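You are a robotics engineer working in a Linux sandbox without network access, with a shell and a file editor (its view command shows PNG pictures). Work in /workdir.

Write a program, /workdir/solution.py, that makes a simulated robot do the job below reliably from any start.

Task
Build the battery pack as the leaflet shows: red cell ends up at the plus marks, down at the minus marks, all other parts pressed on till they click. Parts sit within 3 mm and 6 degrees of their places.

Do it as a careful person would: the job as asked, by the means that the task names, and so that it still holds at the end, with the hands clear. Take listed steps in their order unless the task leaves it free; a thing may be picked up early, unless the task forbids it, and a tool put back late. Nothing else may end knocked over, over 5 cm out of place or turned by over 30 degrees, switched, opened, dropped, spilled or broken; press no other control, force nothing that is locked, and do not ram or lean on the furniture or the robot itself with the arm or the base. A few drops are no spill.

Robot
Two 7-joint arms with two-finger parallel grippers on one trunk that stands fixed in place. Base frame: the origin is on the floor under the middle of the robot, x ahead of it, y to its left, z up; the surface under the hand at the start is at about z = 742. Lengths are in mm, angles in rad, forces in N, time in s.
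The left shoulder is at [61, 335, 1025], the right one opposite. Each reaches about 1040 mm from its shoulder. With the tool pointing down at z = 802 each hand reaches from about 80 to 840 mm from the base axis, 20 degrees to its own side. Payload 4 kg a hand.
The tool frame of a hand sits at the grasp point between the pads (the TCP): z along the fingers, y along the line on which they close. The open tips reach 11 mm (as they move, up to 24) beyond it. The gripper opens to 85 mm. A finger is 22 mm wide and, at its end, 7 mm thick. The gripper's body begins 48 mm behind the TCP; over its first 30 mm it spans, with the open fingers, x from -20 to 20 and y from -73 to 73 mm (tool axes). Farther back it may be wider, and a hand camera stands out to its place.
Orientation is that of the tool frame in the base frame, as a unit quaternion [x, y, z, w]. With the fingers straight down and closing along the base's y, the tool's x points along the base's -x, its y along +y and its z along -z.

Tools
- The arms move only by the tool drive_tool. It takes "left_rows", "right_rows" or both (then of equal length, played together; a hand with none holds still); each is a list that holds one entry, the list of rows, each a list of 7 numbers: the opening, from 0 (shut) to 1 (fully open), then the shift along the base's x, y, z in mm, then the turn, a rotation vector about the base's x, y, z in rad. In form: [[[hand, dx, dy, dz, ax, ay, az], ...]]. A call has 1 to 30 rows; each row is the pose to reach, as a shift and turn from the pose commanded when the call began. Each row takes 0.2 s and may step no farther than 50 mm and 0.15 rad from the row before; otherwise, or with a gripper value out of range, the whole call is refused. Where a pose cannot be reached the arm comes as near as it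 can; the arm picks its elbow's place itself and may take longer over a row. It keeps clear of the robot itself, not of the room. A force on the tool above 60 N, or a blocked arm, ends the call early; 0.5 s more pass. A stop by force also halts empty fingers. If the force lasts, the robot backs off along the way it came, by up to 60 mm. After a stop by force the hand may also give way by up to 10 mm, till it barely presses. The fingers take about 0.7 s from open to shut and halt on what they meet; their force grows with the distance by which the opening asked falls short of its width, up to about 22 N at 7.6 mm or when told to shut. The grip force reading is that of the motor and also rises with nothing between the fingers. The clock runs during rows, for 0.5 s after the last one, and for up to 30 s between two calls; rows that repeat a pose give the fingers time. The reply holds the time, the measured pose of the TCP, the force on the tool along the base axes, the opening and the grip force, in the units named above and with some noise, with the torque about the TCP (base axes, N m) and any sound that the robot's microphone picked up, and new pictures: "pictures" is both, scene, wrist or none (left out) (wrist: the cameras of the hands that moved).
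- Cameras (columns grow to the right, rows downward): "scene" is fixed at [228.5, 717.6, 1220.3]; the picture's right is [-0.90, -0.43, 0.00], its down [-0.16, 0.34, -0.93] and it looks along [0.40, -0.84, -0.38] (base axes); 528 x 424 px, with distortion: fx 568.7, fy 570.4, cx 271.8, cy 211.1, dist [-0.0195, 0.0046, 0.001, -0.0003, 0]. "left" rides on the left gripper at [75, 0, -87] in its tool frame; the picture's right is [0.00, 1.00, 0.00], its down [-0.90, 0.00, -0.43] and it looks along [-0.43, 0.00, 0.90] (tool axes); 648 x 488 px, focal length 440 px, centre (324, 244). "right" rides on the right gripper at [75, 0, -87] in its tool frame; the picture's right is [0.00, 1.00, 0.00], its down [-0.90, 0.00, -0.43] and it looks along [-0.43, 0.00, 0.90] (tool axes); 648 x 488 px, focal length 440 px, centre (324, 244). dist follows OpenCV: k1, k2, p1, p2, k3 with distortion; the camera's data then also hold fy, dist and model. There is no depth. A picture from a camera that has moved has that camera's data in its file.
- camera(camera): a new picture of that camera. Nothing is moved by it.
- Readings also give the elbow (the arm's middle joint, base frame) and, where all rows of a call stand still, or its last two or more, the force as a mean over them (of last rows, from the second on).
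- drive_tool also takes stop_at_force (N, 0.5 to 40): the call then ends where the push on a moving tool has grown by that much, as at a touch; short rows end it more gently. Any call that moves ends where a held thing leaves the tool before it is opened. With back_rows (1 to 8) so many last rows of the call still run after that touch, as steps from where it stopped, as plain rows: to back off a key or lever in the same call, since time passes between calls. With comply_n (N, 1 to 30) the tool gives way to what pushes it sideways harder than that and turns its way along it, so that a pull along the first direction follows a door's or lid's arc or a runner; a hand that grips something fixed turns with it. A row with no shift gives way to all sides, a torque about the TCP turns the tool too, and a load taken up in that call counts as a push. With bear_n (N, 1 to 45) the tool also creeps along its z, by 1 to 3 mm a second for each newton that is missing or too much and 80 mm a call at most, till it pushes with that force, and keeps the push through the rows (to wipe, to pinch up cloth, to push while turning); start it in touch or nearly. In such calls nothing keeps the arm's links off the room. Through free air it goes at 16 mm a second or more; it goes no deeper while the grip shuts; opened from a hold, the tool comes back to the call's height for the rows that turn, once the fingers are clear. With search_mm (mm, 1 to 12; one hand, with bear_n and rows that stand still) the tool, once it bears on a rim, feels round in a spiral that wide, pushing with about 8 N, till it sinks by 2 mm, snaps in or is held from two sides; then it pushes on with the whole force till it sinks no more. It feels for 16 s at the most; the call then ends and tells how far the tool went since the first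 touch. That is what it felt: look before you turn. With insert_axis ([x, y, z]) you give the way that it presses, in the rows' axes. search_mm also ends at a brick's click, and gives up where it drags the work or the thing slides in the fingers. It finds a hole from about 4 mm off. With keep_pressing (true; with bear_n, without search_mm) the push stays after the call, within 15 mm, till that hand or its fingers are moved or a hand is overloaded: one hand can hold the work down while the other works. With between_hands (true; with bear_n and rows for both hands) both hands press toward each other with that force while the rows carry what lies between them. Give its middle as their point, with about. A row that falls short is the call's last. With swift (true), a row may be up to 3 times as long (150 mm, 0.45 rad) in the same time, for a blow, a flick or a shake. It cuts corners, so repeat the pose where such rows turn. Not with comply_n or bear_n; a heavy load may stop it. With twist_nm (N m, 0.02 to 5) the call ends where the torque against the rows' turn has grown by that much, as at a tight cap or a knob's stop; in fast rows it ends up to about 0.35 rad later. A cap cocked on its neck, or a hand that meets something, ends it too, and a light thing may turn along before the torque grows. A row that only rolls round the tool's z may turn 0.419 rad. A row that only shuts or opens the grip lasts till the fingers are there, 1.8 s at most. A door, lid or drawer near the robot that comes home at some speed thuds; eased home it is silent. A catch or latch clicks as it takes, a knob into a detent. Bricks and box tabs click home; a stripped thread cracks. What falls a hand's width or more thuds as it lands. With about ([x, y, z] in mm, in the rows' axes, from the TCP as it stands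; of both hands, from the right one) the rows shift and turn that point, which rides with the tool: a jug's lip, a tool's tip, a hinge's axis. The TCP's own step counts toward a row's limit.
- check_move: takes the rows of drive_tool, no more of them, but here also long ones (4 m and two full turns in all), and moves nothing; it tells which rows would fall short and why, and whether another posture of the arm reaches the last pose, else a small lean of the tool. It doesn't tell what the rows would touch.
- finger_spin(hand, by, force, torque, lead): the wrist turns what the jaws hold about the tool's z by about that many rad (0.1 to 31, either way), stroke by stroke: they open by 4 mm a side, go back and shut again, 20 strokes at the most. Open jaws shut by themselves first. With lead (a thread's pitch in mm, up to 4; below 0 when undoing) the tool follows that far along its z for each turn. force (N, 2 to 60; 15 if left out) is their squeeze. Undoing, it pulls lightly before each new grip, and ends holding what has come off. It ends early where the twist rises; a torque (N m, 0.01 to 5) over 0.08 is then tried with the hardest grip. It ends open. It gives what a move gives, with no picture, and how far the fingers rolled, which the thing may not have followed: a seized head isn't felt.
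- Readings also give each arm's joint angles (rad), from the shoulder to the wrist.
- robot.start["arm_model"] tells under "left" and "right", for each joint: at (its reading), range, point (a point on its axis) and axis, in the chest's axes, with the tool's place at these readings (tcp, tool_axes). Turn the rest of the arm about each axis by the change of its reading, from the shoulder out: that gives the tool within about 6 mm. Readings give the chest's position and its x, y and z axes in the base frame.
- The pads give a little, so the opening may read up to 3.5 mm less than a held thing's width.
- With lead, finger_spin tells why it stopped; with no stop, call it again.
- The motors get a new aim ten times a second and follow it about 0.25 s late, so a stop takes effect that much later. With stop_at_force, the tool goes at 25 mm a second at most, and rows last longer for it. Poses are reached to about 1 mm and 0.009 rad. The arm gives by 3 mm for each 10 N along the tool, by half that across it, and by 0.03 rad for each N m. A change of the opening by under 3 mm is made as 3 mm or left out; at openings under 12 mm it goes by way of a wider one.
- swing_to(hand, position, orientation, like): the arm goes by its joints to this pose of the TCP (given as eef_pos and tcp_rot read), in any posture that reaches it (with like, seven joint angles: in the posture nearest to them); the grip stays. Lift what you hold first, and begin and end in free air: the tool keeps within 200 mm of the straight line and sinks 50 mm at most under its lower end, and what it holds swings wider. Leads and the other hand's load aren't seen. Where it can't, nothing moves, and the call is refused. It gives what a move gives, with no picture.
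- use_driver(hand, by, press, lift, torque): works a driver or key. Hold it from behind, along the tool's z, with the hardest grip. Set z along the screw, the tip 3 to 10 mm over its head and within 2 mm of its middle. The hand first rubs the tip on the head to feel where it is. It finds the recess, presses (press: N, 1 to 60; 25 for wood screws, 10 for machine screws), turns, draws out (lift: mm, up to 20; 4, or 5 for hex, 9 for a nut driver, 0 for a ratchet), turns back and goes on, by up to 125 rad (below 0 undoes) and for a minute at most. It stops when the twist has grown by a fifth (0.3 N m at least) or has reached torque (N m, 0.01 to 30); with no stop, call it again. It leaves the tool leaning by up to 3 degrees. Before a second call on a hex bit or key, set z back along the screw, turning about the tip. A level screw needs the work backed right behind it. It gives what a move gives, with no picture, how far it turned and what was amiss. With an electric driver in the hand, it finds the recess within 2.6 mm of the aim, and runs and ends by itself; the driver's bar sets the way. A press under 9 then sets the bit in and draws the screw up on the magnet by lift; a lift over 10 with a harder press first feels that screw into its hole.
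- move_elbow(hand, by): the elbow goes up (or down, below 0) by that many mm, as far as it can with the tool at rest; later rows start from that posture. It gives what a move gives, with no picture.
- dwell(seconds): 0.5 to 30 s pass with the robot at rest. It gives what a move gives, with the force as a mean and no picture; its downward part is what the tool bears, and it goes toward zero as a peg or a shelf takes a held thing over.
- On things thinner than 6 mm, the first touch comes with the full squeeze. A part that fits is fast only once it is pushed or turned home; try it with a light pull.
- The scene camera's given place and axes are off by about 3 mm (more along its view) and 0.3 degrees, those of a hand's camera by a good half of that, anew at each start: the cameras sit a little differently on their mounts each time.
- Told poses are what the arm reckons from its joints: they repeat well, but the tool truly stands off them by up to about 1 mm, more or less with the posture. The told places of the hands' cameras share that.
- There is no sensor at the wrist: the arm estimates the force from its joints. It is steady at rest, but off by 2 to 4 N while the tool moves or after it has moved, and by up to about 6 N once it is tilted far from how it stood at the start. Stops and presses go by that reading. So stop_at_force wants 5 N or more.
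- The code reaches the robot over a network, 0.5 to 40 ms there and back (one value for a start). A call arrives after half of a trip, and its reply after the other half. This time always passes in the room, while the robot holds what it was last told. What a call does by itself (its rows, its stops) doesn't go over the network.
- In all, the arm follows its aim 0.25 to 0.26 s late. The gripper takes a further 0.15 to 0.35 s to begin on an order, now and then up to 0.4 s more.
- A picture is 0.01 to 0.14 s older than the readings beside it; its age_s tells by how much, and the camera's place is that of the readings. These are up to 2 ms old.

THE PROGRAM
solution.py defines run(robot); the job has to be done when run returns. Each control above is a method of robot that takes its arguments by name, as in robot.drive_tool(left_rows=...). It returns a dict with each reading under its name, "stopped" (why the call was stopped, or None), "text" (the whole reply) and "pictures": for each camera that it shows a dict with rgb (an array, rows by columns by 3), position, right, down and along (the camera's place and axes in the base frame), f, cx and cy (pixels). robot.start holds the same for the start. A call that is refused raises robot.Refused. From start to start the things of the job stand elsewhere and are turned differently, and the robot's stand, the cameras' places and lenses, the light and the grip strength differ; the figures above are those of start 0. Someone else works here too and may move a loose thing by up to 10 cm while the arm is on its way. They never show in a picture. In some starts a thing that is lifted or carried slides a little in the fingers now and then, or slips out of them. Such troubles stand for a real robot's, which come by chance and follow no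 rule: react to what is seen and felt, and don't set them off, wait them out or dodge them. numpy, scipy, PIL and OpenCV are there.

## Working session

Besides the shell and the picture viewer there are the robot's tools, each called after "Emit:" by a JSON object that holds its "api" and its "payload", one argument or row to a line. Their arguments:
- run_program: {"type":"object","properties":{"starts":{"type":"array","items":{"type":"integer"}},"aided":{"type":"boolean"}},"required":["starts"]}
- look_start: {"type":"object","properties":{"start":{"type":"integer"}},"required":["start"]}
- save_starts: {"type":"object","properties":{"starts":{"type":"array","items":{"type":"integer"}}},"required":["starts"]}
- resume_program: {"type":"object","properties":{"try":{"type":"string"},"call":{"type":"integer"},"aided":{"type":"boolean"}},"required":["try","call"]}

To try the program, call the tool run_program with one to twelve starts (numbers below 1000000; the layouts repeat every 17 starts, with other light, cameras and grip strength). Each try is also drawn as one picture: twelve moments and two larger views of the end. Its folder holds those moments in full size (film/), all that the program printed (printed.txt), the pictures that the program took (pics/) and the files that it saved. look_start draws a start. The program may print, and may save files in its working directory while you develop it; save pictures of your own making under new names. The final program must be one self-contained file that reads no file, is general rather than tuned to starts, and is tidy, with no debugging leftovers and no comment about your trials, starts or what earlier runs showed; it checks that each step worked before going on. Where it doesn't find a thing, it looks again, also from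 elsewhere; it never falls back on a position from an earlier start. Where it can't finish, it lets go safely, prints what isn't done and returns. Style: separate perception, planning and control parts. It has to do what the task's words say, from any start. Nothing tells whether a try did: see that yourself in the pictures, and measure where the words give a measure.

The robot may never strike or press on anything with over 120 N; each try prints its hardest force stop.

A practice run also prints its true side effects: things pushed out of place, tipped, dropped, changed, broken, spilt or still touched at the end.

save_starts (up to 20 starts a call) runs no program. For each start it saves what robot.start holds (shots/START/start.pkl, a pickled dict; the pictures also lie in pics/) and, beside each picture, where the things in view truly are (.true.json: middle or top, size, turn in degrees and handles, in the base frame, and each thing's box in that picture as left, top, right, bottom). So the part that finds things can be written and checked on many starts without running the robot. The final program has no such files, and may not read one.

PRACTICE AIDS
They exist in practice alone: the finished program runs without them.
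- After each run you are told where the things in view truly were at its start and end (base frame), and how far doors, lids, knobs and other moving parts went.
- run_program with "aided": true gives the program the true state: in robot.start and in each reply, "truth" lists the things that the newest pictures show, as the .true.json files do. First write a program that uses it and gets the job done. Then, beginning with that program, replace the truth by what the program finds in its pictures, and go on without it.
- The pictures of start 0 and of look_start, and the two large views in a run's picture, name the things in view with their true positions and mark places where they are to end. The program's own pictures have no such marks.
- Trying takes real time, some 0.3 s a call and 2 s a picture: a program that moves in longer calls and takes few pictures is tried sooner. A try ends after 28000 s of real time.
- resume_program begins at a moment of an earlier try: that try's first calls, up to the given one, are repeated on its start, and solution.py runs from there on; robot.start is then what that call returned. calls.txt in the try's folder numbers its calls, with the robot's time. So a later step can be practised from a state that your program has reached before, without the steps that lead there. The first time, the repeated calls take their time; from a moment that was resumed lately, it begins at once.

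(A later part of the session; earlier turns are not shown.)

```bash
cd /workdir && cat src/b_shapes.py src/c_vision.py
```

```text
# ======================================================================================
# The kit: the shapes of its things, and of the hand
# ======================================================================================

# The paints. CLUTTER is whatever is neither mat nor table; ANY is not looked for.
DARK, LIGHT, GREY, RED, ORANGE, TEAL, BLUE, BOARD, GOLD, MAT, CLUTTER, ANY = range(12)

SOCKET_X = 26.0 * np.arange(-3, 4)      # along the base, from its red post to its black one
FILM = 0.1                              # thickness given to a print


def patch(x0, x1, y0, y1, z, paint):
    return block(x0, x1, y0, y1, z, z + FILM, paint, is_print=True)


def spot(radius, z, paint, x=0.0, y=0.0):
    return drum(radius, z, z + FILM, paint, x, y, is_print=True)


def base_solids():
    solids = [block(-177, 179.5, -33.6, 33.6, 0, 4, DARK), block(-93.5, 93.5, -15.5, 15.5, 4, 20, DARK),
              block(-117, -95, -12, 12, 4, 66, RED), drum(3.7, 66, 83, RED, -106),
              block(95, 117, -12, 12, 4, 66, DARK), drum(5.2, 66, 83, DARK, 106),
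              block(-165, -135, -5, 5, 4, 17, GREY),
              block(151, 165, -20, 4, 4, 17, LIGHT),
              block(151, 165, 6, 20, 4, 17, LIGHT)]
    for index, x in enumerate(SOCKET_X):
        solids.append(spot(12.3, 20, ANY, x))
        for y in (-25, 25):
            if index % 2:
                solids.append(patch(x - 6.5, x + 6.5, y - 1.75, y + 1.75, 4, LIGHT))
            else:
                solids += [patch(x - 6.5, x + 6.5, y - 1.75, y + 1.75, 4, RED),
                           patch(x - 1.75, x + 1.75, y + 1.75, y + 6.5, 4, RED),
                           patch(x - 1.75, x + 1.75, y - 6.5, y - 1.75, 4, RED)]
    return solids


def holder_solids():
    arc = np.linspace(-math.pi / 2, math.pi / 2, 11)
    end = np.vstack([[(93.5, -15.5)], np.c_[105.5 + 15.5 * np.cos(arc), 15.5 * np.sin(arc)], [(93.5, 15.5)]])
    solids = [Solid(-end, 0, 18, RED), Solid(end, 0, 18, GREY), block(-93.5, 93.5, -15.5, 15.5, 0, 18, GREY)]
    for z in (-FILM, 18):
        solids += [spot(11.2, z, ANY, x) for x in SOCKET_X]
        solids += [spot(4.7, z, ANY, -106), spot(6.0, z, ANY, 106)]
    return solids


RACK_HOLES = [(x, -24.0) for x in (-60, -20, 20, 60)] + [(x, 24.0) for x in (-40, 0, 40)]

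BASE = Shape(base_solids(), spacing=9.0)
HOLDER = Shape(holder_solids(), spacing=6.0)
CELL = Shape([drum(10.5, -35, 25.3, TEAL, rounding=1.2), drum(10.5, 25.3, 34, RED, rounding=0.3),
              drum(4.3, 34, 35, LIGHT), spot(8.7, -35 - FILM, LIGHT)], spacing=5.0)
LINK = Shape([block(-25, 25, -11.3, 11.3, 10, 22, BLUE, rounding=1.2), block(-18.2, 18.2, -4, 4, 22, 23, LIGHT),
              drum(10.7, 0, 10, ANY, -13), drum(10.7, 0, 10, ANY, 13)], spacing=3.5)
CAP = Shape([drum(12, 10, 22, RED, rounding=0.6), drum(10.7, 0, 10, ANY), drum(4.8, 22, 27.5, ANY),
             drum(4.8, 27.5, 29, GOLD, rounding=0.5)], spacing=3.0)
MODULE = Shape([block(-15, 15, -25, 25, 8, 20, BOARD, rounding=1.2), block(-4, 4, -17.2, 1, 0, 8, LIGHT),
                block(-4, 4, 9, 17.2, 0, 8, LIGHT), patch(-7, 7, -21.3, -17, 20, LIGHT),
                patch(-5, 5, 8.5, 16.8, 20, DARK), patch(-9.5, -3.5, -4.5, -0.5, 20, DARK),
                patch(1.8, 7.8, -4.5, -0.5, 20, DARK)], spacing=3.0)
FUSE = Shape([block(-14.4, 14.4, -4, 4, 10.5, 29, ORANGE, rounding=0.6),
              block(-15.5, 15.5, -5, 5, 29, 32, ORANGE, rounding=0.8),
              block(-12, 12, -1.5, 1.5, 0, 10.5, ORANGE, rounding=0.3),
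              *(block(x, x + 8.1, y, y + FILM, 0.7, 10.5, ANY, is_print=True)
                for x in (-11.8, 3.7) for y in (-1.5 - FILM, 1.5))], spacing=3.0)
RACK = Shape([block(-80, 80, -44, 44, 0, 4, LIGHT)]
             + [drum(14, 4, 20, LIGHT, x, y) for x, y in RACK_HOLES]
             + [spot(11.5, 20, ANY, x, y) for x, y in RACK_HOLES], spacing=9.0)
STAND = Shape([block(-24, 24, -51.5, 51.5, 0, 3, LIGHT), block(-7, 7, -3, 35, 3, 13, LIGHT),
               block(-15, 15, -42, -32, 3, 16, LIGHT)], spacing=6.0)
SIDEWAYS = pose(rotation=np.array([[0.0, 0, 1], [1, 0, 0], [0, 1, 0]]))     # outlines in y and z
LEAFLET = Shape([Solid([(-96.5, 0), (-93, 0), (46, 262), (43, 264)], -210, 210, CLUTTER).placed(SIDEWAYS),
                 Solid([(-90, 0), (96, 0), (45, 255)], -203, 203, ANY).placed(SIDEWAYS),
                 patch(-210, 210, -150, -97, 0, MAT), patch(-260, -210, -150, 0, 0, MAT),
                 patch(210, 260, -150, 0, 0, MAT)], spacing=22.0)


def tip_reach(width):
    """How far the fingertips stand beyond the TCP at an opening."""
    return 10.8 + 0.92 * (math.sqrt(57.15 ** 2 - (width / 2 - 4.6) ** 2) - 42.8)


def bar(start, end, radius):
    """The outline of a straight bar between two points."""
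    along = radius * unit(np.subtract(end, start))
    across = np.array([-along[1], along[0]])
    return [start - along - across, end + along - across, end + along + across, start - along + across]


def pad_solids(width):
    tip, bevel = tip_reach(width), 3.0
    outline = [(-11, tip - 38), (11, tip - 38), (11, tip - bevel), (11 - bevel, tip),
               (bevel - 11, tip), (-11, tip - bevel)]
    pad = Solid(outline, -width / 2 - 6.6, -width / 2, ANY).placed(turn("x", 90))
    return [pad, pad.placed(turn("z", 180))]


@lru_cache(maxsize=64)
def gripper_shape(width):
    """The hand in its tool frame, with its linkage, body and cameras."""
    tip, half = tip_reach(width), width / 2
    knuckle, crank = np.array([half + 26, tip - 52]), np.array([62.5, -67 - 0.33 * width])
    back = block(-7.5, 7.5, half + 6.6, half + 13.5, tip - 42, tip - 6.5, ANY)
    finger = [block(-13.5, 13.5, half + 1, half + 14, tip - 52, tip - 39, ANY),
              Solid(bar(knuckle, crank, 6.5), -13.5, 13.5, ANY).placed(SIDEWAYS),
              Solid(bar(np.array([half + 10, tip - 46]), knuckle, 6), -13.5, 13.5, ANY).placed(SIDEWAYS),
              Solid(bar(np.array([half + 3, tip - 58]), np.array([13.0, -86]), 6.5), -19, 19, ANY).placed(SIDEWAYS)]
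    palm = [(-42, -95), (42, -95), (42, -78), (16, -48), (-16, -48), (-42, -78)]
    body = [Solid(palm, -19, 19, ANY).placed(SIDEWAYS),
            drum(40, -250, -88, ANY), block(-56, -32, -18, 18, -130, -86, ANY),
            block(38, 95, -18, 18, -120, -86, ANY), block(30, 88, -46, 46, -175, -120, ANY)]
    both = [solid.placed(side) for solid in [back, *finger] for side in spins(2)]
    return Shape(pad_solids(width) + both + body)


# ======================================================================================
# The kit: its sorts of things, and their places in the pack
# ======================================================================================

UPRIGHT, OVERTURNED, ON_SIDE, ON_END = np.eye(4), turn("x", 180), turn("x", 90), turn("y", 90)
ABOUT = turn("z", 180)
ROUND = 24      # the symmetry that stands for a round thing


@dataclass(eq=False)
class Kind:
    """A sort of thing: its shape, how many there are, and how it is told from the rest."""
    name: str
    shape: Shape
    count: int
    keys: list                  # the paints that give it away, each with its middle and its size
    rests: list                 # the turns in which it can lie on a level top
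    steady: int = 0             # in how many of the first of those it may be set down
    symmetry: int = 1           # in how many turns about its z it fits its seat
    flip: np.ndarray = None     # the half turn after which it looks much the same

    @property
    def is_part(self):
        return self.steady > 0

    def resting(self, rest):
        return shift(z=-carry(rest, self.shape.corners)[:, 2].min()) @ rest


KINDS = {kind.name: kind for kind in [
    Kind("base", BASE, 1, [(RED, (-106, 0, 60), 22)], [UPRIGHT]),
    Kind("holder", HOLDER, 1, [(RED, (-107, 0, 12), 22)], [UPRIGHT, ON_SIDE], steady=1),
    Kind("rack", RACK, 1, [(LIGHT, (0, 0, 4), 100)], [UPRIGHT], flip=ABOUT),
    Kind("stand", STAND, 1, [(LIGHT, (0, 0, 3), 60)], [UPRIGHT], flip=ABOUT),
    Kind("cell", CELL, 7, [(TEAL, (0, 0, 0), 20), (RED, (0, 0, 32), 18), (LIGHT, (0, 0, -35), 14)],
         [UPRIGHT, OVERTURNED, ON_SIDE], steady=3, symmetry=ROUND, flip=shift(z=-8) @ OVERTURNED),
    Kind("link", LINK, 3, [(BLUE, (0, 0, 16), 28)], [UPRIGHT, OVERTURNED, ON_SIDE, ON_END], steady=3, symmetry=2),
    Kind("module", MODULE, 1, [(BOARD, (0, 0, 14), 30)],
         [UPRIGHT, OVERTURNED, ON_SIDE, turn("x", -90), ON_END, turn("y", -90)], steady=6, flip=ABOUT),
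    Kind("fuse", FUSE, 1, [(ORANGE, (0, 0, 21), 20)],
         [turn("x", 88), OVERTURNED, ON_END, UPRIGHT], steady=1, symmetry=2),
    Kind("cap", CAP, 1, [(RED, (0, 0, 16), 20)], [UPRIGHT, ON_SIDE, OVERTURNED], steady=2, symmetry=ROUND)]}


@dataclass(eq=False)
class Seat:
    """A part's place in the pack."""
    label: str
    kind: Kind
    frame: np.ndarray       # in the base's frame
    entry: float            # how high over its place the part first meets what takes it
    catch: float            # how high over it a well aimed part may stop under a light push
    button: tuple = None    # the point on which the part is pressed till it clicks
    dodge: float = 0.0      # the hand comes down this far back along its axis, to pass an overhang
    peek: float = 0.0       # the part is held this far aside for a look, as it would hide the base
    wrong_way_up: np.ndarray = None     # the half turn after which the part looks the same but does not latch


# In the order of the leaflet's steps.
SEATS = [*(Seat(f"cell {n + 1} (red end up)", KINDS["cell"], shift(SOCKET_X[n], 0, 39.5), 16, 9)
           for n in (0, 2, 4, 6)),
         *(Seat(f"cell {n + 1} (red end down)", KINDS["cell"], shift(SOCKET_X[n], 0, 39.5) @ OVERTURNED, 16, 9)
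           for n in (1, 3, 5)),
         Seat("the holder", KINDS["holder"], shift(0, 0, 66), 17, 6, (13, 0, 18), peek=35.0,
              wrong_way_up=shift(z=18) @ OVERTURNED),
         *(Seat(f"the link on cells {n + 1} and {n + 2}", KINDS["link"], shift(SOCKET_X[n] + 13, 0, 74), 10, 6,
                (0, 0, 23)) for n in (1, 3, 5)),
         Seat("the cap", KINDS["cap"], shift(SOCKET_X[0], 0, 74), 10, 6, (0, 0, 29)),
         Seat("the module", KINDS["module"], shift(158, 0, 11), 7, 9, (0, 0, 20)),
         Seat("the fuse", KINDS["fuse"], shift(-150, 0, 8), 9, 9, (0, 0, 32), dodge=22.0)]


# ======================================================================================
# Perception: pictures, and fitting a shape to them
# ======================================================================================

MAT_TINT = np.array([0.645, 1.0, 0.825])
PAINT_WEIGHT = {DARK: 0.25, LIGHT: 0.6, GREY: 0.5, RED: 1.5, CLUTTER: 0.4, ANY: 0.0}
SIGHT_LINES = unit(np.array([(x, y, z) for x in range(-2, 3) for y in range(-2, 3)
                             for z in range(-2, 3) if max(abs(x), abs(y), abs(z)) == 2], float))


def band(values, low_zero, low_one, high_one, high_zero):
    return ramp(values, low_zero, low_one) * ramp(values, high_zero, high_one)


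def white_balance(rgb, gains, cast=0.2):
    """Gains that give the green mat its own tint; the old ones where too little of it shows.
    The old ones may leave a warm or a cool cast of up to `cast`."""
    pixels = cv2.resize(rgb, None, fx=0.25, fy=0.25, interpolation=cv2.INTER_AREA).reshape(-1, 3) + 1.0
    needed = MAT_TINT * pixels[:, 1:2] / pixels
    red, _, blue = np.log(needed / gains).T
    mat = (abs(red + blue) < 0.2) & (abs(red - blue) < cast) & (65 < pixels[:, 1]) & (pixels[:, 1] < 235)
    return np.median(needed[mat], axis=0) if mat.mean() > 0.08 else gains


def paint_maps(rgb):
    """How well each pixel fits each paint, from 0 to 255."""
    hue, saturation, value = cv2.split(cv2.cvtColor(rgb, cv2.COLOR_RGB2HSV))
    hue = (hue + 30) % 360 - 30
    saturation = saturation * value / np.maximum(value, 0.2)
    neutral = ramp(saturation, 0.27, 0.17)
    maps = np.zeros(hue.shape + (ANY + 1,), np.float32)
    maps[..., DARK] = neutral * ramp(value, 0.62, 0.42)
    maps[..., LIGHT] = neutral * ramp(value, 0.32, 0.55)
    maps[..., GREY] = neutral * ramp(value, 0.18, 0.32)
    maps[..., RED] = band(hue, -25, -12, 12, 21) * ramp(saturation, 0.25, 0.42)
    maps[..., ORANGE] = band(hue, 16, 24, 48, 58) * ramp(saturation + 0.1 * ramp(value, 0.6, 0.9), 0.48, 0.58)
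    maps[..., GOLD] = band(hue, 18, 28, 58, 70) * ramp(saturation, 0.2, 0.4)
    maps[..., TEAL] = band(hue, 158, 166, 193, 201) * ramp(saturation, 0.32, 0.44)
    glare = ramp(value, 0.45, 0.75)
    maps[..., BLUE] = band(hue, 200, 210, 235, 245) * ramp(saturation + 0.17 * glare, 0.38, 0.47)
    maps[..., BOARD] = (band(hue, 70, 90, 140, 146) * ramp(saturation + 0.08 * glare, 0.12, 0.22)
                        + band(hue, 140, 146, 150, 157) * ramp(saturation, 0.46, 0.54))
    maps[..., MAT] = band(hue, 138, 145, 157, 163) * band(saturation, 0.22, 0.28, 0.44, 0.5)
    wood = band(hue, 20, 27, 50, 62) * band(saturation, 0.22, 0.29, 0.5, 0.58)
    maps[..., CLUTTER] = 1 - np.maximum(maps[..., MAT], wood)
    return cv2.convertScaleAbs(maps, alpha=255)


class View:
    """One picture of a hand camera, with what is known about that hand."""

    def __init__(self, shot, mount, gains):
        picture, self.tool = shot.picture, shot.tool
        self.gains = white_balance(picture["rgb"], gains)
        rgb = np.minimum(picture["rgb"] / 255 * self.gains, self.gains.min())
        self.rgb = cv2.GaussianBlur(rgb.astype(np.float32), (0, 0), 0.6)
        self.maps = paint_maps(self.rgb)
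        self.size = np.array(rgb.shape[1::-1])
        self.focal, self.centre = picture["f"], np.array([picture["cx"], picture["cy"]]) - 0.5
        axes = Rotation.from_matrix(np.array([picture[k] for k in ("right", "down", "along")]).T).as_matrix()
        camera = self.tool @ mount @ inverse(self.tool) @ pose(picture["position"], axes)
        self.eye, self.axes = camera[:3, 3], camera[:3, :3]
        self.lens = np.vstack([np.c_[self.focal * np.eye(2), self.centre], UP]) @ inverse(camera)[:3]
        self.hand = gripper_shape(round(shot.width, 1))
        self.hidden = self.cover(self.hand, self.tool, grow=3)
        self.hidden[[0, -1]] = self.hidden[:, [0, -1]] = True
        self.claim([])

    def claim(self, things, afresh=True):
        """Notes for each pixel the depth and the paint of the known thing that it shows."""
        if afresh:
            self.depth = np.where(self.hidden, 0, np.inf).astype(np.float32)
            self.paint = np.full(self.hidden.shape, -1, np.int8)
        for shape, frame in things:
            rows, columns = 2 * np.array(np.nonzero(self.cover(shape, frame)[::2, ::2]))
            pixels = np.c_[columns, rows] + 0.5
            distance, paint = first_met(self, pixels, [(shape, frame)])
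            depth = distance * (self.rays(pixels) @ self.axes[:, 2])
            nearer = depth < self.depth[rows, columns]
            for down, right in ((0, 0), (0, 1), (1, 0), (1, 1)):
                where = rows[nearer] + down, columns[nearer] + right
                self.depth[where], self.paint[where] = depth[nearer], paint[nearer]
        self.depth[self.hidden] = 0

    def project(self, points):
        """The pixels and the depths of some points."""
        local = (points - self.eye) @ self.axes
        depth = np.maximum(local[..., 2], 1e-3)
        return self.centre + self.focal * local[..., :2] / depth[..., None], depth

    def rays(self, pixels):
        return unit(np.c_[(pixels - self.centre) / self.focal, np.ones(len(pixels))]) @ self.axes.T

    def inside(self, pixels, border=1):
        return ((pixels > border) & (pixels < self.size - 1 - border)).all(axis=-1)

    def may_show(self, shape, frames):
        """Whether a thing may show in the picture, for a pose or a stack of poses."""
        pixels, depth = self.project(carry(frames, shape.centre[None])[..., 0, :])
        return self.inside(pixels, -1.3 * self.focal * shape.radius / depth[..., None]) & (depth > 20)

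    def cover(self, shape, frame, grow=0):
        """The mask of the pixels that a thing fills."""
        mask = np.zeros(self.maps.shape[:2], np.uint8)
        for solid in shape.solids:
            pixels, depth = self.project(carry(frame, solid.corners))
            if not solid.is_print and (depth > 20).sum() > len(depth) / 2:
                hull = cv2.convexHull(np.clip(pixels[depth > 5], -9000, 9000).round().astype(np.int32))
                cv2.fillConvexPoly(mask, hull, 1)
        return cv2.dilate(mask, np.ones((2 * grow + 1,) * 2, np.uint8)) > 0

    def sample(self, image, pixels):
        pixels = pixels.astype(np.float32)
        return cv2.remap(image, pixels[..., 0], pixels[..., 1], cv2.INTER_LINEAR,
                         borderMode=cv2.BORDER_REPLICATE)

    def fit_of(self, pixels, paints):
        """How well some pixels fit some paints, from 0 to 1."""
        columns, rows = np.moveaxis(np.clip(pixels + 0.5, 0, self.size - 1).astype(np.int32), -1, 0)
        return self.maps[rows, columns, paints] / 255

    def evidence(self, frames, points, paints):
        """For points in each of a stack of frames: how well the picture fits their paints, and
        whether that is news, which it is if they are in sight and no known thing explains the paint."""
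        matrices = (self.lens @ frames).astype(np.float32)
        across, down, depth = np.swapaxes(matrices[..., :3] @ points.T.astype(np.float32) + matrices[..., 3:], 0, 1)
        depth = np.maximum(depth, 1)
        columns = np.clip(across / depth + 0.5, 0, self.size[0] - 1).astype(np.int32)
        index = np.clip(down / depth + 0.5, 0, self.size[1] - 1).astype(np.int32) * int(self.size[0]) + columns
        return (self.maps.take(index * (ANY + 1) + paints) / np.float32(255),
                (self.depth.take(index) > depth - 3) & (self.paint.take(index) != paints))


@lru_cache(maxsize=32)
def exposure(shape):
    """For each sight line: which skin points the shape itself does not hide."""
    eyes = shape.centre + 10 * shape.radius * SIGHT_LINES
    return np.array([shape.cast(eye, unit(lines))[0] > np.linalg.norm(lines, axis=1) - 1.0
                     for eye, lines in zip(eyes, shape.skin[0] - eyes[:, None])])


def paint_score(shape, poses, views, count=None, strictness=1.0):
    """For each pose: the skin area seen in its own paint less `strictness` times that seen
    in another, and the area seen at all. Faces seen at a slant count for less."""
    points, normals, areas, paints = shape.skin
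    weights = areas * np.array([PAINT_WEIGHT.get(p, 1.0) for p in paints])
    chosen = np.flatnonzero(weights)
    if count and count < len(chosen):
        marks = (np.arange(count) + 0.5) / count * weights.sum()
        chosen = np.searchsorted(np.cumsum(weights), marks)
        weights = np.full(len(weights), weights.sum() / count)
    points, normals, weights, paints = points[chosen], normals[chosen], weights[chosen], paints[chosen]
    exposed = exposure(shape)[:, chosen]
    score, seen = np.zeros(len(poses)), np.zeros(len(poses))
    for view in views:
        near, batch = np.flatnonzero(view.may_show(shape, poses)), 100000 // len(points)
        for some in (near[first:first + batch] for first in range(0, len(near), batch)):
            eyes = np.einsum("nij,ni->nj", poses[some, :3, :3], view.eye - poses[some, :3, 3])
            lines = unit(eyes - shape.centre)
            fit, news = view.evidence(poses[some], points, paints)
            area = np.maximum(lines @ normals.T - 0.15, 0) * weights * news
            area *= exposed[(lines @ SIGHT_LINES.T).argmax(axis=1)]
            score[some] += (area * (fit - strictness * (1 - fit))).sum(axis=1)
            seen[some] += area.sum(axis=1)
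    return score, seen


def improve(shape, frame, views, scatter, strictness=1.0, rounds=7, tries=90, axes=np.eye(3)):
    """Raises the paint score by a random search that narrows as it goes."""
    random = np.random.default_rng(0)
    middle, scatter = np.zeros(6), np.array(scatter, float)
    for _ in range(rounds):
        twists = middle + scatter * random.standard_normal((tries, 6))
        twists[0] = middle
        score, _ = paint_score(shape, nudged(frame, twists, shape.centre, axes), views, 300, strictness)
        best = twists[np.argsort(-score)[:tries // 7]]
        scatter = 0.35 * scatter + 0.65 * np.sqrt(((best - middle) ** 2).mean(axis=0))
        middle = best.mean(axis=0)
    return nudged(frame, middle, shape.centre, axes)


def first_met(view, pixels, things):
    """Distance to and paint of the first solid along the pixels' rays (-1 where there is none)."""
    rays = view.rays(pixels)
    depth, paint = np.full(len(rays), np.inf), np.full(len(rays), -1)
    for shape, frame in things:
        distance, index = shape.cast((view.eye - frame[:3, 3]) @ frame[:3, :3], rays @ frame[:3, :3])
        nearer = distance < depth
        depth[nearer], paint[nearer] = distance[nearer], shape.paints[index[nearer]]
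    return depth, paint


def outline(shape, frame, view, others, spacing):
    """Points on the shape's visible paint borders: their places on the shape,
    their outward normals in the picture, and the paints inside and outside."""
    eye = (view.eye - frame[:3, 3]) @ frame[:3, :3]
    front = shape.normals @ eye > shape.offsets
    edges = shape.edges[front[shape.edges[:, 2]] != front[shape.edges[:, 3]]]
    pixels, depth = view.project(carry(frame, shape.corners))
    edges = edges[(depth[edges[:, 0]] > 25) & (depth[edges[:, 1]] > 25)]
    spans = pixels[edges[:, 1]] - pixels[edges[:, 0]]
    lengths = np.linalg.norm(spans, axis=1)
    marks = np.arange(spacing / 2, lengths.sum(), spacing)
    which = np.searchsorted(np.cumsum(lengths), marks)
    share = ((np.cumsum(lengths)[which] - marks) / lengths[which])[:, None]
    points = share * shape.corners[edges[which, 0]] + (1 - share) * shape.corners[edges[which, 1]]
    normals = unit(spans[which] @ [[0, 1], [-1, 0]])
    pixels, _ = view.project(carry(frame, points))
    middles, _ = view.project(carry(frame, shape.middles[edges[which, 4]]))
    normals *= np.sign(((pixels - middles) * normals).sum(axis=1))[:, None]
    shown = view.inside(pixels, 4)
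    points, normals, pixels, edges = (a[shown] for a in (points, normals, pixels, edges[which]))
    own = shape.paints[edges[:, 4]]
    things = [(shape, frame), *others]
    distance = np.linalg.norm(points - eye, axis=1)
    depth, _ = first_met(view, pixels, things)
    _, inner = first_met(view, pixels - 1.5 * normals, things)
    beyond, outer = first_met(view, pixels + 1.5 * normals, things)
    keep = (depth > distance - 1.0) & (inner == own) & (outer != own) & (beyond > distance - 4.0)
    first, second = shape.normals[edges[:, 2]], shape.normals[edges[:, 3]]
    mitre = (first + second) / (1 + (first * second).sum(axis=1))[:, None]
    grazing = unit(np.cross(np.cross(first, second), points - eye))
    grazing *= np.sign((grazing * mitre).sum(axis=1))[:, None]
    points = points + shape.roundings[edges[:, 4], None] * (grazing - mitre)
    return points[keep], normals[keep], own[keep], np.where(outer[keep] < 0, ANY, outer[keep])


def find_borders(view, pixels, normals, inner, outer, reach):
    """How far along each normal the paint border really lies, and how sure that is."""
    steps = np.arange(-reach - 3, reach + 4)
    lines = pixels[:, None] + steps[:, None] * normals[:, None]
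    colours = view.sample(view.rgb, lines)
    change = view.fit_of(lines, inner[:, None]) - view.fit_of(lines, outer[:, None])
    fall = (change[:, :-6] + change[:, 1:-5] - change[:, 5:-1] - change[:, 6:]) / 2
    fall = np.clip(fall, 0, 1) + np.where((inner == ANY) & np.isin(outer, (ANY, DARK, GREY)), 0.4, 0.05)[:, None]
    slope = np.linalg.norm(colours[:, 4:-2] - colours[:, 2:-4], axis=-1)
    best = (fall * np.sqrt(slope) * np.exp(-0.5 * (steps[3:-3] / reach) ** 2)).argmax(axis=1)
    rows = np.arange(len(best))
    local = colours[rows[:, None], best[:, None] + np.arange(7)]
    contrast = local[:, 5] - local[:, 1]
    rise = np.maximum((np.diff(local, axis=1) * contrast[:, None]).sum(axis=-1), 0) ** 2 + 1e-12
    fine = (rise * np.arange(-2.5, 3)).sum(axis=1) / rise.sum(axis=1)
    sure = np.minimum(2 * fall[rows, best], 1) * ramp(np.linalg.norm(contrast, axis=1), 0.02, 0.1)
    return steps[3:-3][best] + fine, sure


@dataclass
class Fit:
    """The outcome of an edge fit."""
    frame: np.ndarray
    found: float        # the share of the visible paint borders that lie where they should
    length: float       # of those borders, in pixels

    @property
    def merit(self):
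        return self.found * self.length / (self.length + 25)


def fit_edges(shape, frame, views, doubt, others=(), axes=np.eye(3), reaches=(8, 5, 3, 2), hand=True):
    """Fits the shape's paint borders to the pictures. `doubt` tells how far the given pose may be
    off in `axes`; the other things, and the hand unless told otherwise, may hide the borders.
    Of several pictures each may be shifted by a few pixels, as the cameras' axes are not exact."""
    views = [view for view in views if view.may_show(shape, frame)]
    start, doubt, slack = frame, np.asarray(doubt, float), 1.5 * (len(views) > 1)
    state = np.zeros(6 + 2 * len(views))
    for reach in reaches:
        matches, length = [], 0
        for index, view in enumerate(views):
            spacing = np.clip(shape.radius * view.focal / np.linalg.norm(
                carry(frame, shape.centre[None])[0] - view.eye) / 30, 2.0, 5.0)
            points, normals, inner, outer = outline(
                shape, frame, view, [*others, (view.hand, view.tool)] if hand else others, spacing)
            if len(points) >= 4:
                slide = np.zeros((len(state) - 6, len(points)))
                slide[2 * index:2 * index + 2] = slack * normals.T
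                pixels = view.project(carry(frame, points))[0] + normals * (state[6:] @ slide)[:, None]
                offset, sure = find_borders(view, pixels, normals, inner, outer, reach)
                matches.append((view, points, normals, pixels + offset[:, None] * normals, sure, slide))
                length += spacing * len(points)
        if not matches:
            return Fit(start, 0.0, 0)
        sure, slide = (np.hstack([match[k] for match in matches]) for k in (4, 5))
        for scale in (reach / 2, reach / 3, reach / 4):
            probes = nudged(start, (state[:6] + 1e-3 * np.eye(7, 6, -1)) * doubt, shape.centre, axes)
            misses = np.hstack([((view.project(carry(probes, points))[0] - seen) * normals).sum(axis=-1)
                                for view, points, normals, seen, _, _ in matches]) + state[6:] @ slide
            slopes = np.vstack([(misses[1:] - misses[0]) / 1e-3, slide])
            weighted = slopes * 0.5 * sure / (1 + (misses[0] / scale) ** 2) ** 2
            step = np.linalg.solve(weighted @ slopes.T + np.eye(len(state)), -weighted @ misses[0] - state)
            state = state + step
        frame = nudged(start, state[:6] * doubt, shape.centre, axes)
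    return Fit(frame, float(np.mean(sure * (abs(misses[0] + step @ slopes) < 1.3))), length)


@dataclass
class Shot:
    """A picture, with the pose and the opening of the hand that took it."""
    picture: dict
    tool: np.ndarray
    width: float


class HandCamera:
    """Turns one hand's shots into views."""

    def __init__(self):
        self.gains, self.mount = np.ones(3), np.eye(4)

    def calibrate(self, shots):
        """From shots with the hand open: the camera's colour cast, and, by the dark pads, how it really sits."""
        last, pictures = shots[-1], [shot.picture["rgb"] for shot in shots]
        self.gains = white_balance(np.vstack(pictures), self.gains, cast=0.8)
        view = View(Shot({**last.picture, "rgb": np.mean(pictures, axis=0)}, last.tool, last.width),
                    np.eye(4), self.gains)
        pads = Shape(pad_solids(last.width))
        points, normals, _, _ = outline(pads, last.tool, view, [(view.hand, last.tool)], 4.0)
        brightness = cv2.GaussianBlur(view.rgb.mean(axis=2), (0, 0), 1.5)

        def contrast(offsets):
            pixels, _ = view.project(carry(last.tool, points) + offsets[:, None])
            outside, inside = (view.sample(brightness, pixels + way * normals) for way in (2, -2))
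            return (outside - inside).sum(axis=1)

        layers = np.mgrid[-6:6.1:0.6, -6:6.1:0.6, -10:10.1:1].T.reshape(21, -1, 3) @ view.axes.T
        offset = layers.reshape(-1, 3)[np.argmax([contrast(layer) for layer in layers])]
        seen = fit_edges(pads, shift(*offset) @ last.tool, [view], [3, 3, 3, 1e-4, 1e-4, 0.005],
                         axes=view.axes, reaches=(5, 3, 2), hand=False)
        self.mount = inverse(seen.frame) @ last.tool

    def view(self, shot):
        view = View(shot, self.mount, self.gains)
        self.gains = view.gains
        return view
```

```bash
cd /workdir && cat src/d_scene.py
```

```text
# ======================================================================================
# Perception: the things on the table
# ======================================================================================

CLEAR, DIM = 0.72, 0.5      # how believable a find has to be in the first search, and in the second
GRID_STEP = 4.0
GRID = np.stack(np.mgrid[120:1080:GRID_STEP, -720:560:GRID_STEP, 0:1], axis=-1)[:, :, 0]


def poll(views, points, paint):
    """For each view and point: how well the picture fits a paint there, and whether that is news."""
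    return np.array([view.evidence(np.eye(4)[None], points, paint) for view in views])[:, :, 0].swapaxes(0, 1)


def paint_plan(views, paint, height):
    """A plan of the level `height`: the share of the views that show a paint there."""
    fits, news = poll(views, GRID.reshape(-1, 3) + height * UP, paint)
    return ((fits * news).sum(axis=0) / (news.sum(axis=0) + 0.3)).reshape(GRID.shape[:2])


def peaks(plan, size, count):
    """The places of the plan's highest hills of about that size."""
    plan = cv2.GaussianBlur(plan, (0, 0), size / 3 / GRID_STEP)
    tops = (plan == cv2.dilate(plan, np.ones((5, 5), np.uint8))) & (plan > 0.12)
    return GRID[tops][np.argsort(-plan[tops])[:count]]


class Room:
    """The table and what stands fixed round it, placed by the edges of the green mat."""

    MAT_DEPTH = 520.0

    def __init__(self, views):
        self.mat_low, self.mat_high = (front, _), (_, left) = self.find_mat(views)
        self.low, self.high = (_, wall), (back, _) = self.mat_low - (260, 65), self.mat_high + (20, 120)
        walls = Shape([block(-900, back, wall - 300, wall, 0, 2000, ANY),
                       block(back, back + 300, wall - 300, 1500, 0, 2000, ANY),
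                       block(front + 255, back, left + 125, 1500, 0, TABLE_Z + 270, ANY)])
        other_kit = Shape([block(front + 35, front + 210, left + 45, 1500, 0, TABLE_Z + 35, BLUE),
                           block(front + 35, back, left + 150, 1500, 0, TABLE_Z + 35, BLUE),
                           block(front - 5, back, left + 13, 1500, 0, TABLE_Z + 1, BLUE)])
        leaflet = self.find_leaflet(views)
        self.fixtures = [(walls, np.eye(4)), (other_kit, np.eye(4)), (LEAFLET, leaflet)]
        from_leaflet = LEAFLET.gaps(carry(inverse(leaflet), GRID + (TABLE_Z + 1.5) * UP))[..., 1]
        self.open = self.holds(GRID) & (from_leaflet > 8)

    def find_mat(self, views):
        """The mat's near right corner and its far left one."""
        green = (paint_plan(views, MAT, TABLE_Z) > 0.4).astype(np.uint8)
        _, labels, stats, _ = cv2.connectedComponentsWithStats(
            cv2.morphologyEx(green, cv2.MORPH_OPEN, np.ones((5, 5), np.uint8)))
        if len(stats) < 2:
            raise Trouble("the work mat is not in sight")
        mat = GRID[labels == 1 + stats[1:, cv2.CC_STAT_AREA].argmax()]
        low = mat.min(axis=0)[:2] - GRID_STEP / 2
        return low, np.array([low[0] + self.MAT_DEPTH, mat[:, 1].max() + GRID_STEP / 2])

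    def find_leaflet(self, views):
        """The leaflet stands on the mat and faces the robot."""
        (front, right), (back, left) = self.mat_low, self.mat_high
        poses = np.array([shift(x, y, TABLE_Z + 1) @ turn("z", yaw) for x in np.arange(front + 150, back, 30)
                          for y in np.arange(right + 150, left - 120, 40) for yaw in range(-120, -50, 12)])
        scores, fits = paint_score(LEAFLET, poses, views, 150, strictness=30)[0], []
        while len(fits) < 10 and all(fit.found < 0.47 for fit in fits):
            guess = poses[scores.argmax()]
            scores[np.linalg.norm((poses - guess)[:, :2, 3], axis=1) < 55] = -np.inf
            guess = improve(LEAFLET, guess, views, [20, 25, 0, 0, 0, 0.1], strictness=30)
            fits.append(fit_edges(LEAFLET, guess, views, [9, 9, 0.1, 1e-4, 1e-4, 0.03], reaches=(20, 10, 4)))
        return max(fits, key=lambda fit: fit.found).frame

    def floor(self, point):
        """The height of the top at a point."""
        on_mat = (self.mat_low < point[:2]).all() and (point[:2] < self.mat_high).all()
        return TABLE_Z + (1.0 if on_mat else -1.0)

    def holds(self, points, margin=0.0):
        """Which points lie over the part of the table that this kit's things can get to."""
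        return ((self.low + margin < points[..., :2]) & (points[..., :2] < self.high - margin)).all(axis=-1)


@dataclass(eq=False)
class Thing:
    """One thing of the kit."""
    kind: Kind
    frame: np.ndarray = None        # None while its place is not known
    last_seen: np.ndarray = None    # the pose in which it was lost, till it has been looked for
    tumbled: bool = False           # it has fallen or been pushed about, and may have turned over

    def lose(self):
        if self.frame is not None:
            self.frame, self.last_seen = None, self.frame

    @property
    def body(self):
        return self.kind.shape, self.frame

    @property
    def middle(self):
        return carry(self.frame, self.kind.shape.centre[None])[0]

    def is_near(self, point, reach):
        return point is None or np.linalg.norm(self.middle - point) < self.kind.shape.radius + reach


class Scene:
    """Where everything is that no hand holds."""

    def __init__(self, views):
        self.room = Room(views)
        self.things = [Thing(kind) for kind in KINDS.values() for _ in range(kind.count)]
        self.base, self.seated = self.things[0], set()

    def all(self, name):
        return [thing for thing in self.things if thing.kind.name == name]

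    def known(self, name):
        return [thing for thing in self.all(name) if thing.frame is not None]

    def bodies(self, *but, near=None):
        """The shapes and poses of the fixtures and of the things whose places are known."""
        return self.room.fixtures + [thing.body for thing in self.things
                                     if thing.frame is not None and thing not in but and thing.is_near(near, 130)]

    def missing(self):
        """The things that were lost and have not been looked for yet."""
        return [thing for thing in self.things if thing.frame is None and thing.last_seen is not None]

    def obstacles(self, *but):
        """The bodies to keep clear of. What was lost on the table may still be there."""
        shadows = [(thing.kind.shape, self.settled(thing.kind, thing.last_seen)) for thing in self.missing()]
        return self.bodies(*but) + [(shape, frame) for shape, frame in shadows if frame is not None]

    def over_base(self, points):
        """Whether any of some points lies over the base's plate."""
        return self.base.frame is not None and (
            BASE.gaps(carry(inverse(self.base.frame), points) * (1, 1, 0) + 2 * UP)[:, 0] < -1.5).any()

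    def settled(self, kind, frame):
        """The pose set flat on the top or the rack under it, or None if it leans or lies higher."""
        up = frame[2, :3]
        ups = np.array([rest[2, :3] for rest in kind.rests])
        if kind.shape in (CELL, CAP):
            ups[ups[:, 2] ** 2 < 0.5] = unit(up * (1, 1, 0))
        ups = np.vstack([ups, ups * (-1, -1, 1)])
        flat = frame[:3, :3] @ ups[(ups @ up).argmax()]
        axis = np.cross(flat, UP)
        frame = nudged(frame, np.r_[0, 0, 0, axis], kind.shape.centre)
        middle, corners = carry(frame, kind.shape.centre[None])[0], carry(frame, kind.shape.corners)
        floor, bottom, rack = self.room.floor(middle), corners[:, 2].min(), self.all("rack")[0]
        if kind.shape is CELL and rack.frame is not None and abs(up[2]) > 0.9:
            floor += 4.0 * (RACK.gaps(carry(inverse(rack.frame), middle[None]) * (1, 1, 0) + UP).min() < 0)
        level = np.linalg.norm(axis) * kind.shape.radius < 4.0 + 0.02 * kind.shape.radius
        clear = kind.name == "base" or not self.over_base(corners[corners[:, 2] < bottom + 3])
        return shift(z=floor - bottom) @ frame if level and clear and abs(bottom - floor) < 6 else None

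    def refine(self, kind, frame, views, others):
        """The edge fit near a pose. What lies flat is kept flat."""
        flat, spin = self.settled(kind, frame), 4.0 / kind.shape.radius
        if flat is None:
            fit = fit_edges(kind.shape, frame, views, [3, 3, 2, spin, spin, spin], others)
            flat = self.settled(kind, fit.frame)
            if flat is None:
                return fit
        rise = 0.7 if kind.name == "base" else 0.3
        return fit_edges(kind.shape, flat, views, [3, 3, rise, 0.004, 0.004, spin], others)

    def guesses(self, kind, views):
        """Rough poses round the patches of a kind's paints that no known thing explains."""
        turns, guesses = spins(24 if kind.shape.radius < 100 else 72), []
        for rest, (paint, point, size) in itertools.product(map(kind.resting, kind.rests), kind.keys):
            x, y, height = carry(rest, np.array([point], float))[0]
            if height > 2:
                plan = paint_plan(views, paint, TABLE_Z + height) * self.room.open
                for place in peaks(plan, size, 4 + kind.count):
                    poses = pose(place + TABLE_Z * UP) @ turns @ shift(-x, -y) @ rest
                    guesses.append(poses[paint_score(kind.shape, poses, views, 150, 0.5)[0].argmax()])
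        return np.array(guesses).reshape(-1, 4, 4)

    def tumbles(self, kind, views):
        """Rough poses in any turn and at any height, round the places where the views agree on a kind's paint."""
        paint, point, _ = kind.keys[0]
        levels = GRID[self.room.open] + (TABLE_Z + np.arange(8, 120, 8))[:, None, None] * UP
        votes = [(news * (2 * fits - 1)).sum(axis=0) for fits, news in (poll(views, level, paint) for level in levels)]
        places, votes = np.vstack(levels), np.maximum(np.concatenate(votes) - 0.9, 0) ** 2
        if not votes.any():
            return np.zeros((0, 4, 4))
        random, count = np.random.default_rng(0), int(60 * kind.shape.radius) + 4000
        twists = np.c_[random.choice(places, count, p=votes / votes.sum()), Rotation.random(count, 0).as_rotvec()]
        poses = nudged(pose(np.negative(point)), twists, np.array(point))
        bottoms = (poses[:, 2, :3] @ kind.shape.corners[::5].T).min(axis=1) + poses[:, 2, 3]
        poses = poses[bottoms > TABLE_Z - 0.3 * kind.shape.radius]
        poses = poses[np.argsort(-paint_score(kind.shape, poses, views, 100, 0.6)[0])[:10]]
        scatter = [5, 5, 5] + [min(0.3, 15 / kind.shape.radius)] * 3
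        return np.array([improve(kind.shape, frame, views, scatter) for frame in poses])

    def judge(self, kind, frame, views):
        """The fit near a pose, or near that pose half turned, and how believable it is."""
        shape, verdicts, others = kind.shape, [], self.bodies(near=frame[:3, 3])
        for flip in [UPRIGHT] if kind.flip is None else [UPRIGHT, kind.flip]:
            fit = self.refine(kind, frame @ flip, views, others)
            frame, (score, seen) = fit.frame, paint_score(shape, fit.frame[None], views)
            leaning = self.settled(kind, frame) is None
            buried = kind.is_part and any(
                body.gaps(carry(inverse(place) @ frame, shape.centre[None])).min() < -3 for body, place in others)
            verdicts.append((frame, fit.merit + 0.3 * score[0] / (seen[0] + 50) - 0.15 * leaning - buried))
            if 0: LOG(kind.name, carry(fit.frame, shape.centre[None])[0].round(1), 'tilt %.0f' % np.degrees(np.arccos(np.clip(fit.frame[2, 2], -1, 1))), 'found %.2f len %d ratio %.2f seen %d worth %.2f' % (fit.found, fit.length, score.max() / (seen[0] + 1), seen[0], verdicts[-1][1]))
        return max(verdicts, key=lambda verdict: verdict[1])

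    def examine(self, kind, guesses, views):
        """The most believable pose from some guesses at one place: flat ones first, then leaning ones."""
        scatter, best = max(4.0, kind.keys[0][2] / 6), (None, 0.0)
        for lean, guess in itertools.product((0.0, 0.2) if kind.shape.radius < 50 else (0.0,), guesses):
            frame = improve(kind.shape, guess, views, [scatter, scatter, 15 * lean, lean, lean, 0.12], rounds=5)
            best = max(best, self.judge(kind, frame, views), key=lambda verdict: verdict[1])
            if best[1] > (0.75 if lean else 0.9):
                break
        return best

    def discover(self, kind, views, least):
        """Yields the poses of things of a kind that no known thing explains, the clearest first."""
        guesses, misses = self.guesses(kind, views), 0
        while len(guesses) and misses < 3:
            scores = paint_score(kind.shape, guesses, views, 300, strictness=0.4)[0]
            guesses = guesses[np.argsort(-scores)[:(scores > 15).sum()]]
            if not len(guesses):
                return
            middles = carry(guesses, kind.shape.centre[None])[:, 0, :2]
            close = np.flatnonzero(np.linalg.norm(middles - middles[0], axis=1) < 27)[:5]
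            frame, worth = self.examine(kind, guesses[close], views)
            if worth > least:
                guesses = guesses[1:]
                yield frame
            else:
                guesses, misses = np.delete(guesses, close, 0), misses + 1

    def dig(self, kind, views, least):
        """Like `discover`, but a part may also lie askew, on other things or in a free seat."""
        while True:
            frames = [*itertools.islice(self.discover(kind, views, least), 1)]
            if kind.is_part:
                frames += [*self.tumbles(kind, views)]
            if self.base.frame is not None:
                frames += [self.base.frame @ seat.frame @ rest for seat in SEATS
                           if seat.kind is kind and seat not in self.seated
                           for rest in ([UPRIGHT, OVERTURNED] if kind.shape is CELL else [UPRIGHT])]
            frame, worth = max((self.judge(kind, frame, views) for frame in frames),
                               key=lambda verdict: verdict[1], default=(None, 0.0))
            LOG('dig', kind.name, len(frames), None if frame is None else frame[:3, 3].round(), round(worth, 2))
            if worth <= least:
                return
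            yield frame

    def search(self, views, lost):
        """Looks for lost things in the views: for the clear cases first, then for the hard ones."""
        for view in views:
            view.claim(self.bodies())
        for (finder, least), kind in itertools.product(((self.discover, CLEAR), (self.dig, DIM)),
                                                       dict.fromkeys(thing.kind for thing in lost)):
            wanted = [thing for thing in lost if thing.kind is kind and thing.frame is None]
            for thing, frame in zip(wanted, finder(kind, views, least)):
                thing.frame = frame
                for view in views:
                    view.claim([thing.body], afresh=False)
        for thing in lost:
            if thing.frame is not None:
                thing.frame = self.refine(thing.kind, thing.frame, views, self.bodies(thing, near=thing.middle)).frame
                LOG('found', thing.kind.name, thing.middle.round(), 'up', thing.frame[2, :3].round(2))

    def track(self, thing, views, in_front=()):
        """Follows a thing that is about where it was. One that is not there is lost."""
        kind, others = thing.kind, [*self.bodies(thing, near=thing.middle), *in_front]
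        fit = self.refine(kind, thing.frame, views, others)
        if fit.length > 40 and fit.found < 0.75:
            for view in views:
                view.claim(others)
            wider = improve(kind.shape, thing.frame, views, [6, 6, 0, 0, 0, 4 / kind.shape.radius])
            for guess in [wider] if kind.flip is None else [wider, fit.frame @ kind.flip]:
                rival = self.refine(kind, guess, views, others)
                fit = rival if rival.merit > fit.merit + 0.06 else fit
        LOG('track', thing.kind.name, (fit.frame - thing.frame)[:3, 3].round(1), np.degrees(rotation_between(thing.frame, fit.frame)).round(1), 'found %.2f len %d' % (fit.found, fit.length))
        if fit.length > 40 and fit.found < 0.35:
            thing.lose()
        else:
            thing.frame = fit.frame
        return thing.frame is not None

    def review(self, views, point=None):
        """Follows the known things, or those near a point, and looks for all that are lost."""
        for thing in self.things:
            if thing.frame is not None and thing.is_near(point, 150):
                self.track(thing, views)
        self.search(views, [thing for thing in self.things if thing.frame is None])

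    def in_hand(self, kind, frame, view, firm):
        """A held part's pose in the tool's frame. The pads leave it free to slide and turn between them."""
        shape, axes, held = kind.shape, view.tool[:3, :3], view.tool @ frame
        others = self.bodies(near=held[:3, 3])
        view.claim(others)
        doubt, reaches = [1.5, 0.3, 1.5, 0.004 if firm else 0.1, 1.5 / shape.radius, 0.004], (14, 7, 4, 2)
        fit = fit_edges(shape, held, [view], doubt, others, axes, reaches)
        if fit.found < 0.75:
            down = unit(axes[2, 1] * axes[:, 1] - UP)
            slid = max((fit_edges(shape, shift(*way * down) @ held, [view], doubt, others, axes, reaches)
                        for way in range(4, 25, 4)), key=lambda rival: rival.merit)
            fit = slid if slid.merit > fit.merit + 0.2 else fit
        LOG('in hand', kind.name, (inverse(view.tool) @ fit.frame - frame)[:3, 3].round(1), np.degrees(rotation_between(frame, inverse(view.tool) @ fit.frame)).round(1), 'found %.2f len %d' % (fit.found, fit.length))
        return inverse(view.tool) @ fit.frame

    def settle(self, thing):
        """A part that was let go lies flat, or else it has tumbled and is lost."""
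        thing.last_seen, thing.frame = thing.frame, self.settled(thing.kind, thing.frame)

    def occupant(self, seat):
        """The loose part that stands in a seat, home or not, or None."""
        for thing in self.known(seat.kind.name):
            local = inverse(self.base.frame) @ thing.frame
            home = shift(z=-np.clip((local - seat.frame)[2, 3], 0, seat.catch if seat.button else 0)) @ local
            if min(spread(seat.kind.shape, home, seat.frame @ twin) for twin in spins(seat.kind.symmetry)) < 4.5:
                return thing
        return None

    def join(self, thing, seat):
        """Makes a part one with the base."""
        self.things.remove(thing)
        self.seated.add(seat)
        solids = [solid.placed(seat.frame) for solid in seat.kind.shape.solids]
        self.base.kind = replace(self.base.kind, shape=Shape(self.base.kind.shape.solids + solids, BASE.spacing))

    def confirm(self, thing, seat, views):
        """Whether the views show a part in its seat, and a cell with the right end up."""
        base, shape = self.base, seat.kind.shape
        thing.frame = base.frame @ seat.frame
        if not self.track(base, views):
            return False
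        goal, spin = base.frame @ seat.frame, 2.0 / shape.radius
        fit = fit_edges(shape, goal, views, [2, 2, 0.5, spin, spin, spin], [base.body])
        LOG('confirm', thing.kind.name, (inverse(goal) @ fit.frame)[:3, 3].round(1), np.degrees(rotation_between(goal, fit.frame)).round(1), 'found %.2f len %d' % (fit.found, fit.length))
        right, wrong = paint_score(shape, np.array([fit.frame, fit.frame @ OVERTURNED]), views)[0]
        LOG('polarity', round(right), round(wrong))
        return fit.merit > 0.35 and spread(shape, fit.frame, goal) < 4.5 and (shape is not CELL or right > wrong)
```

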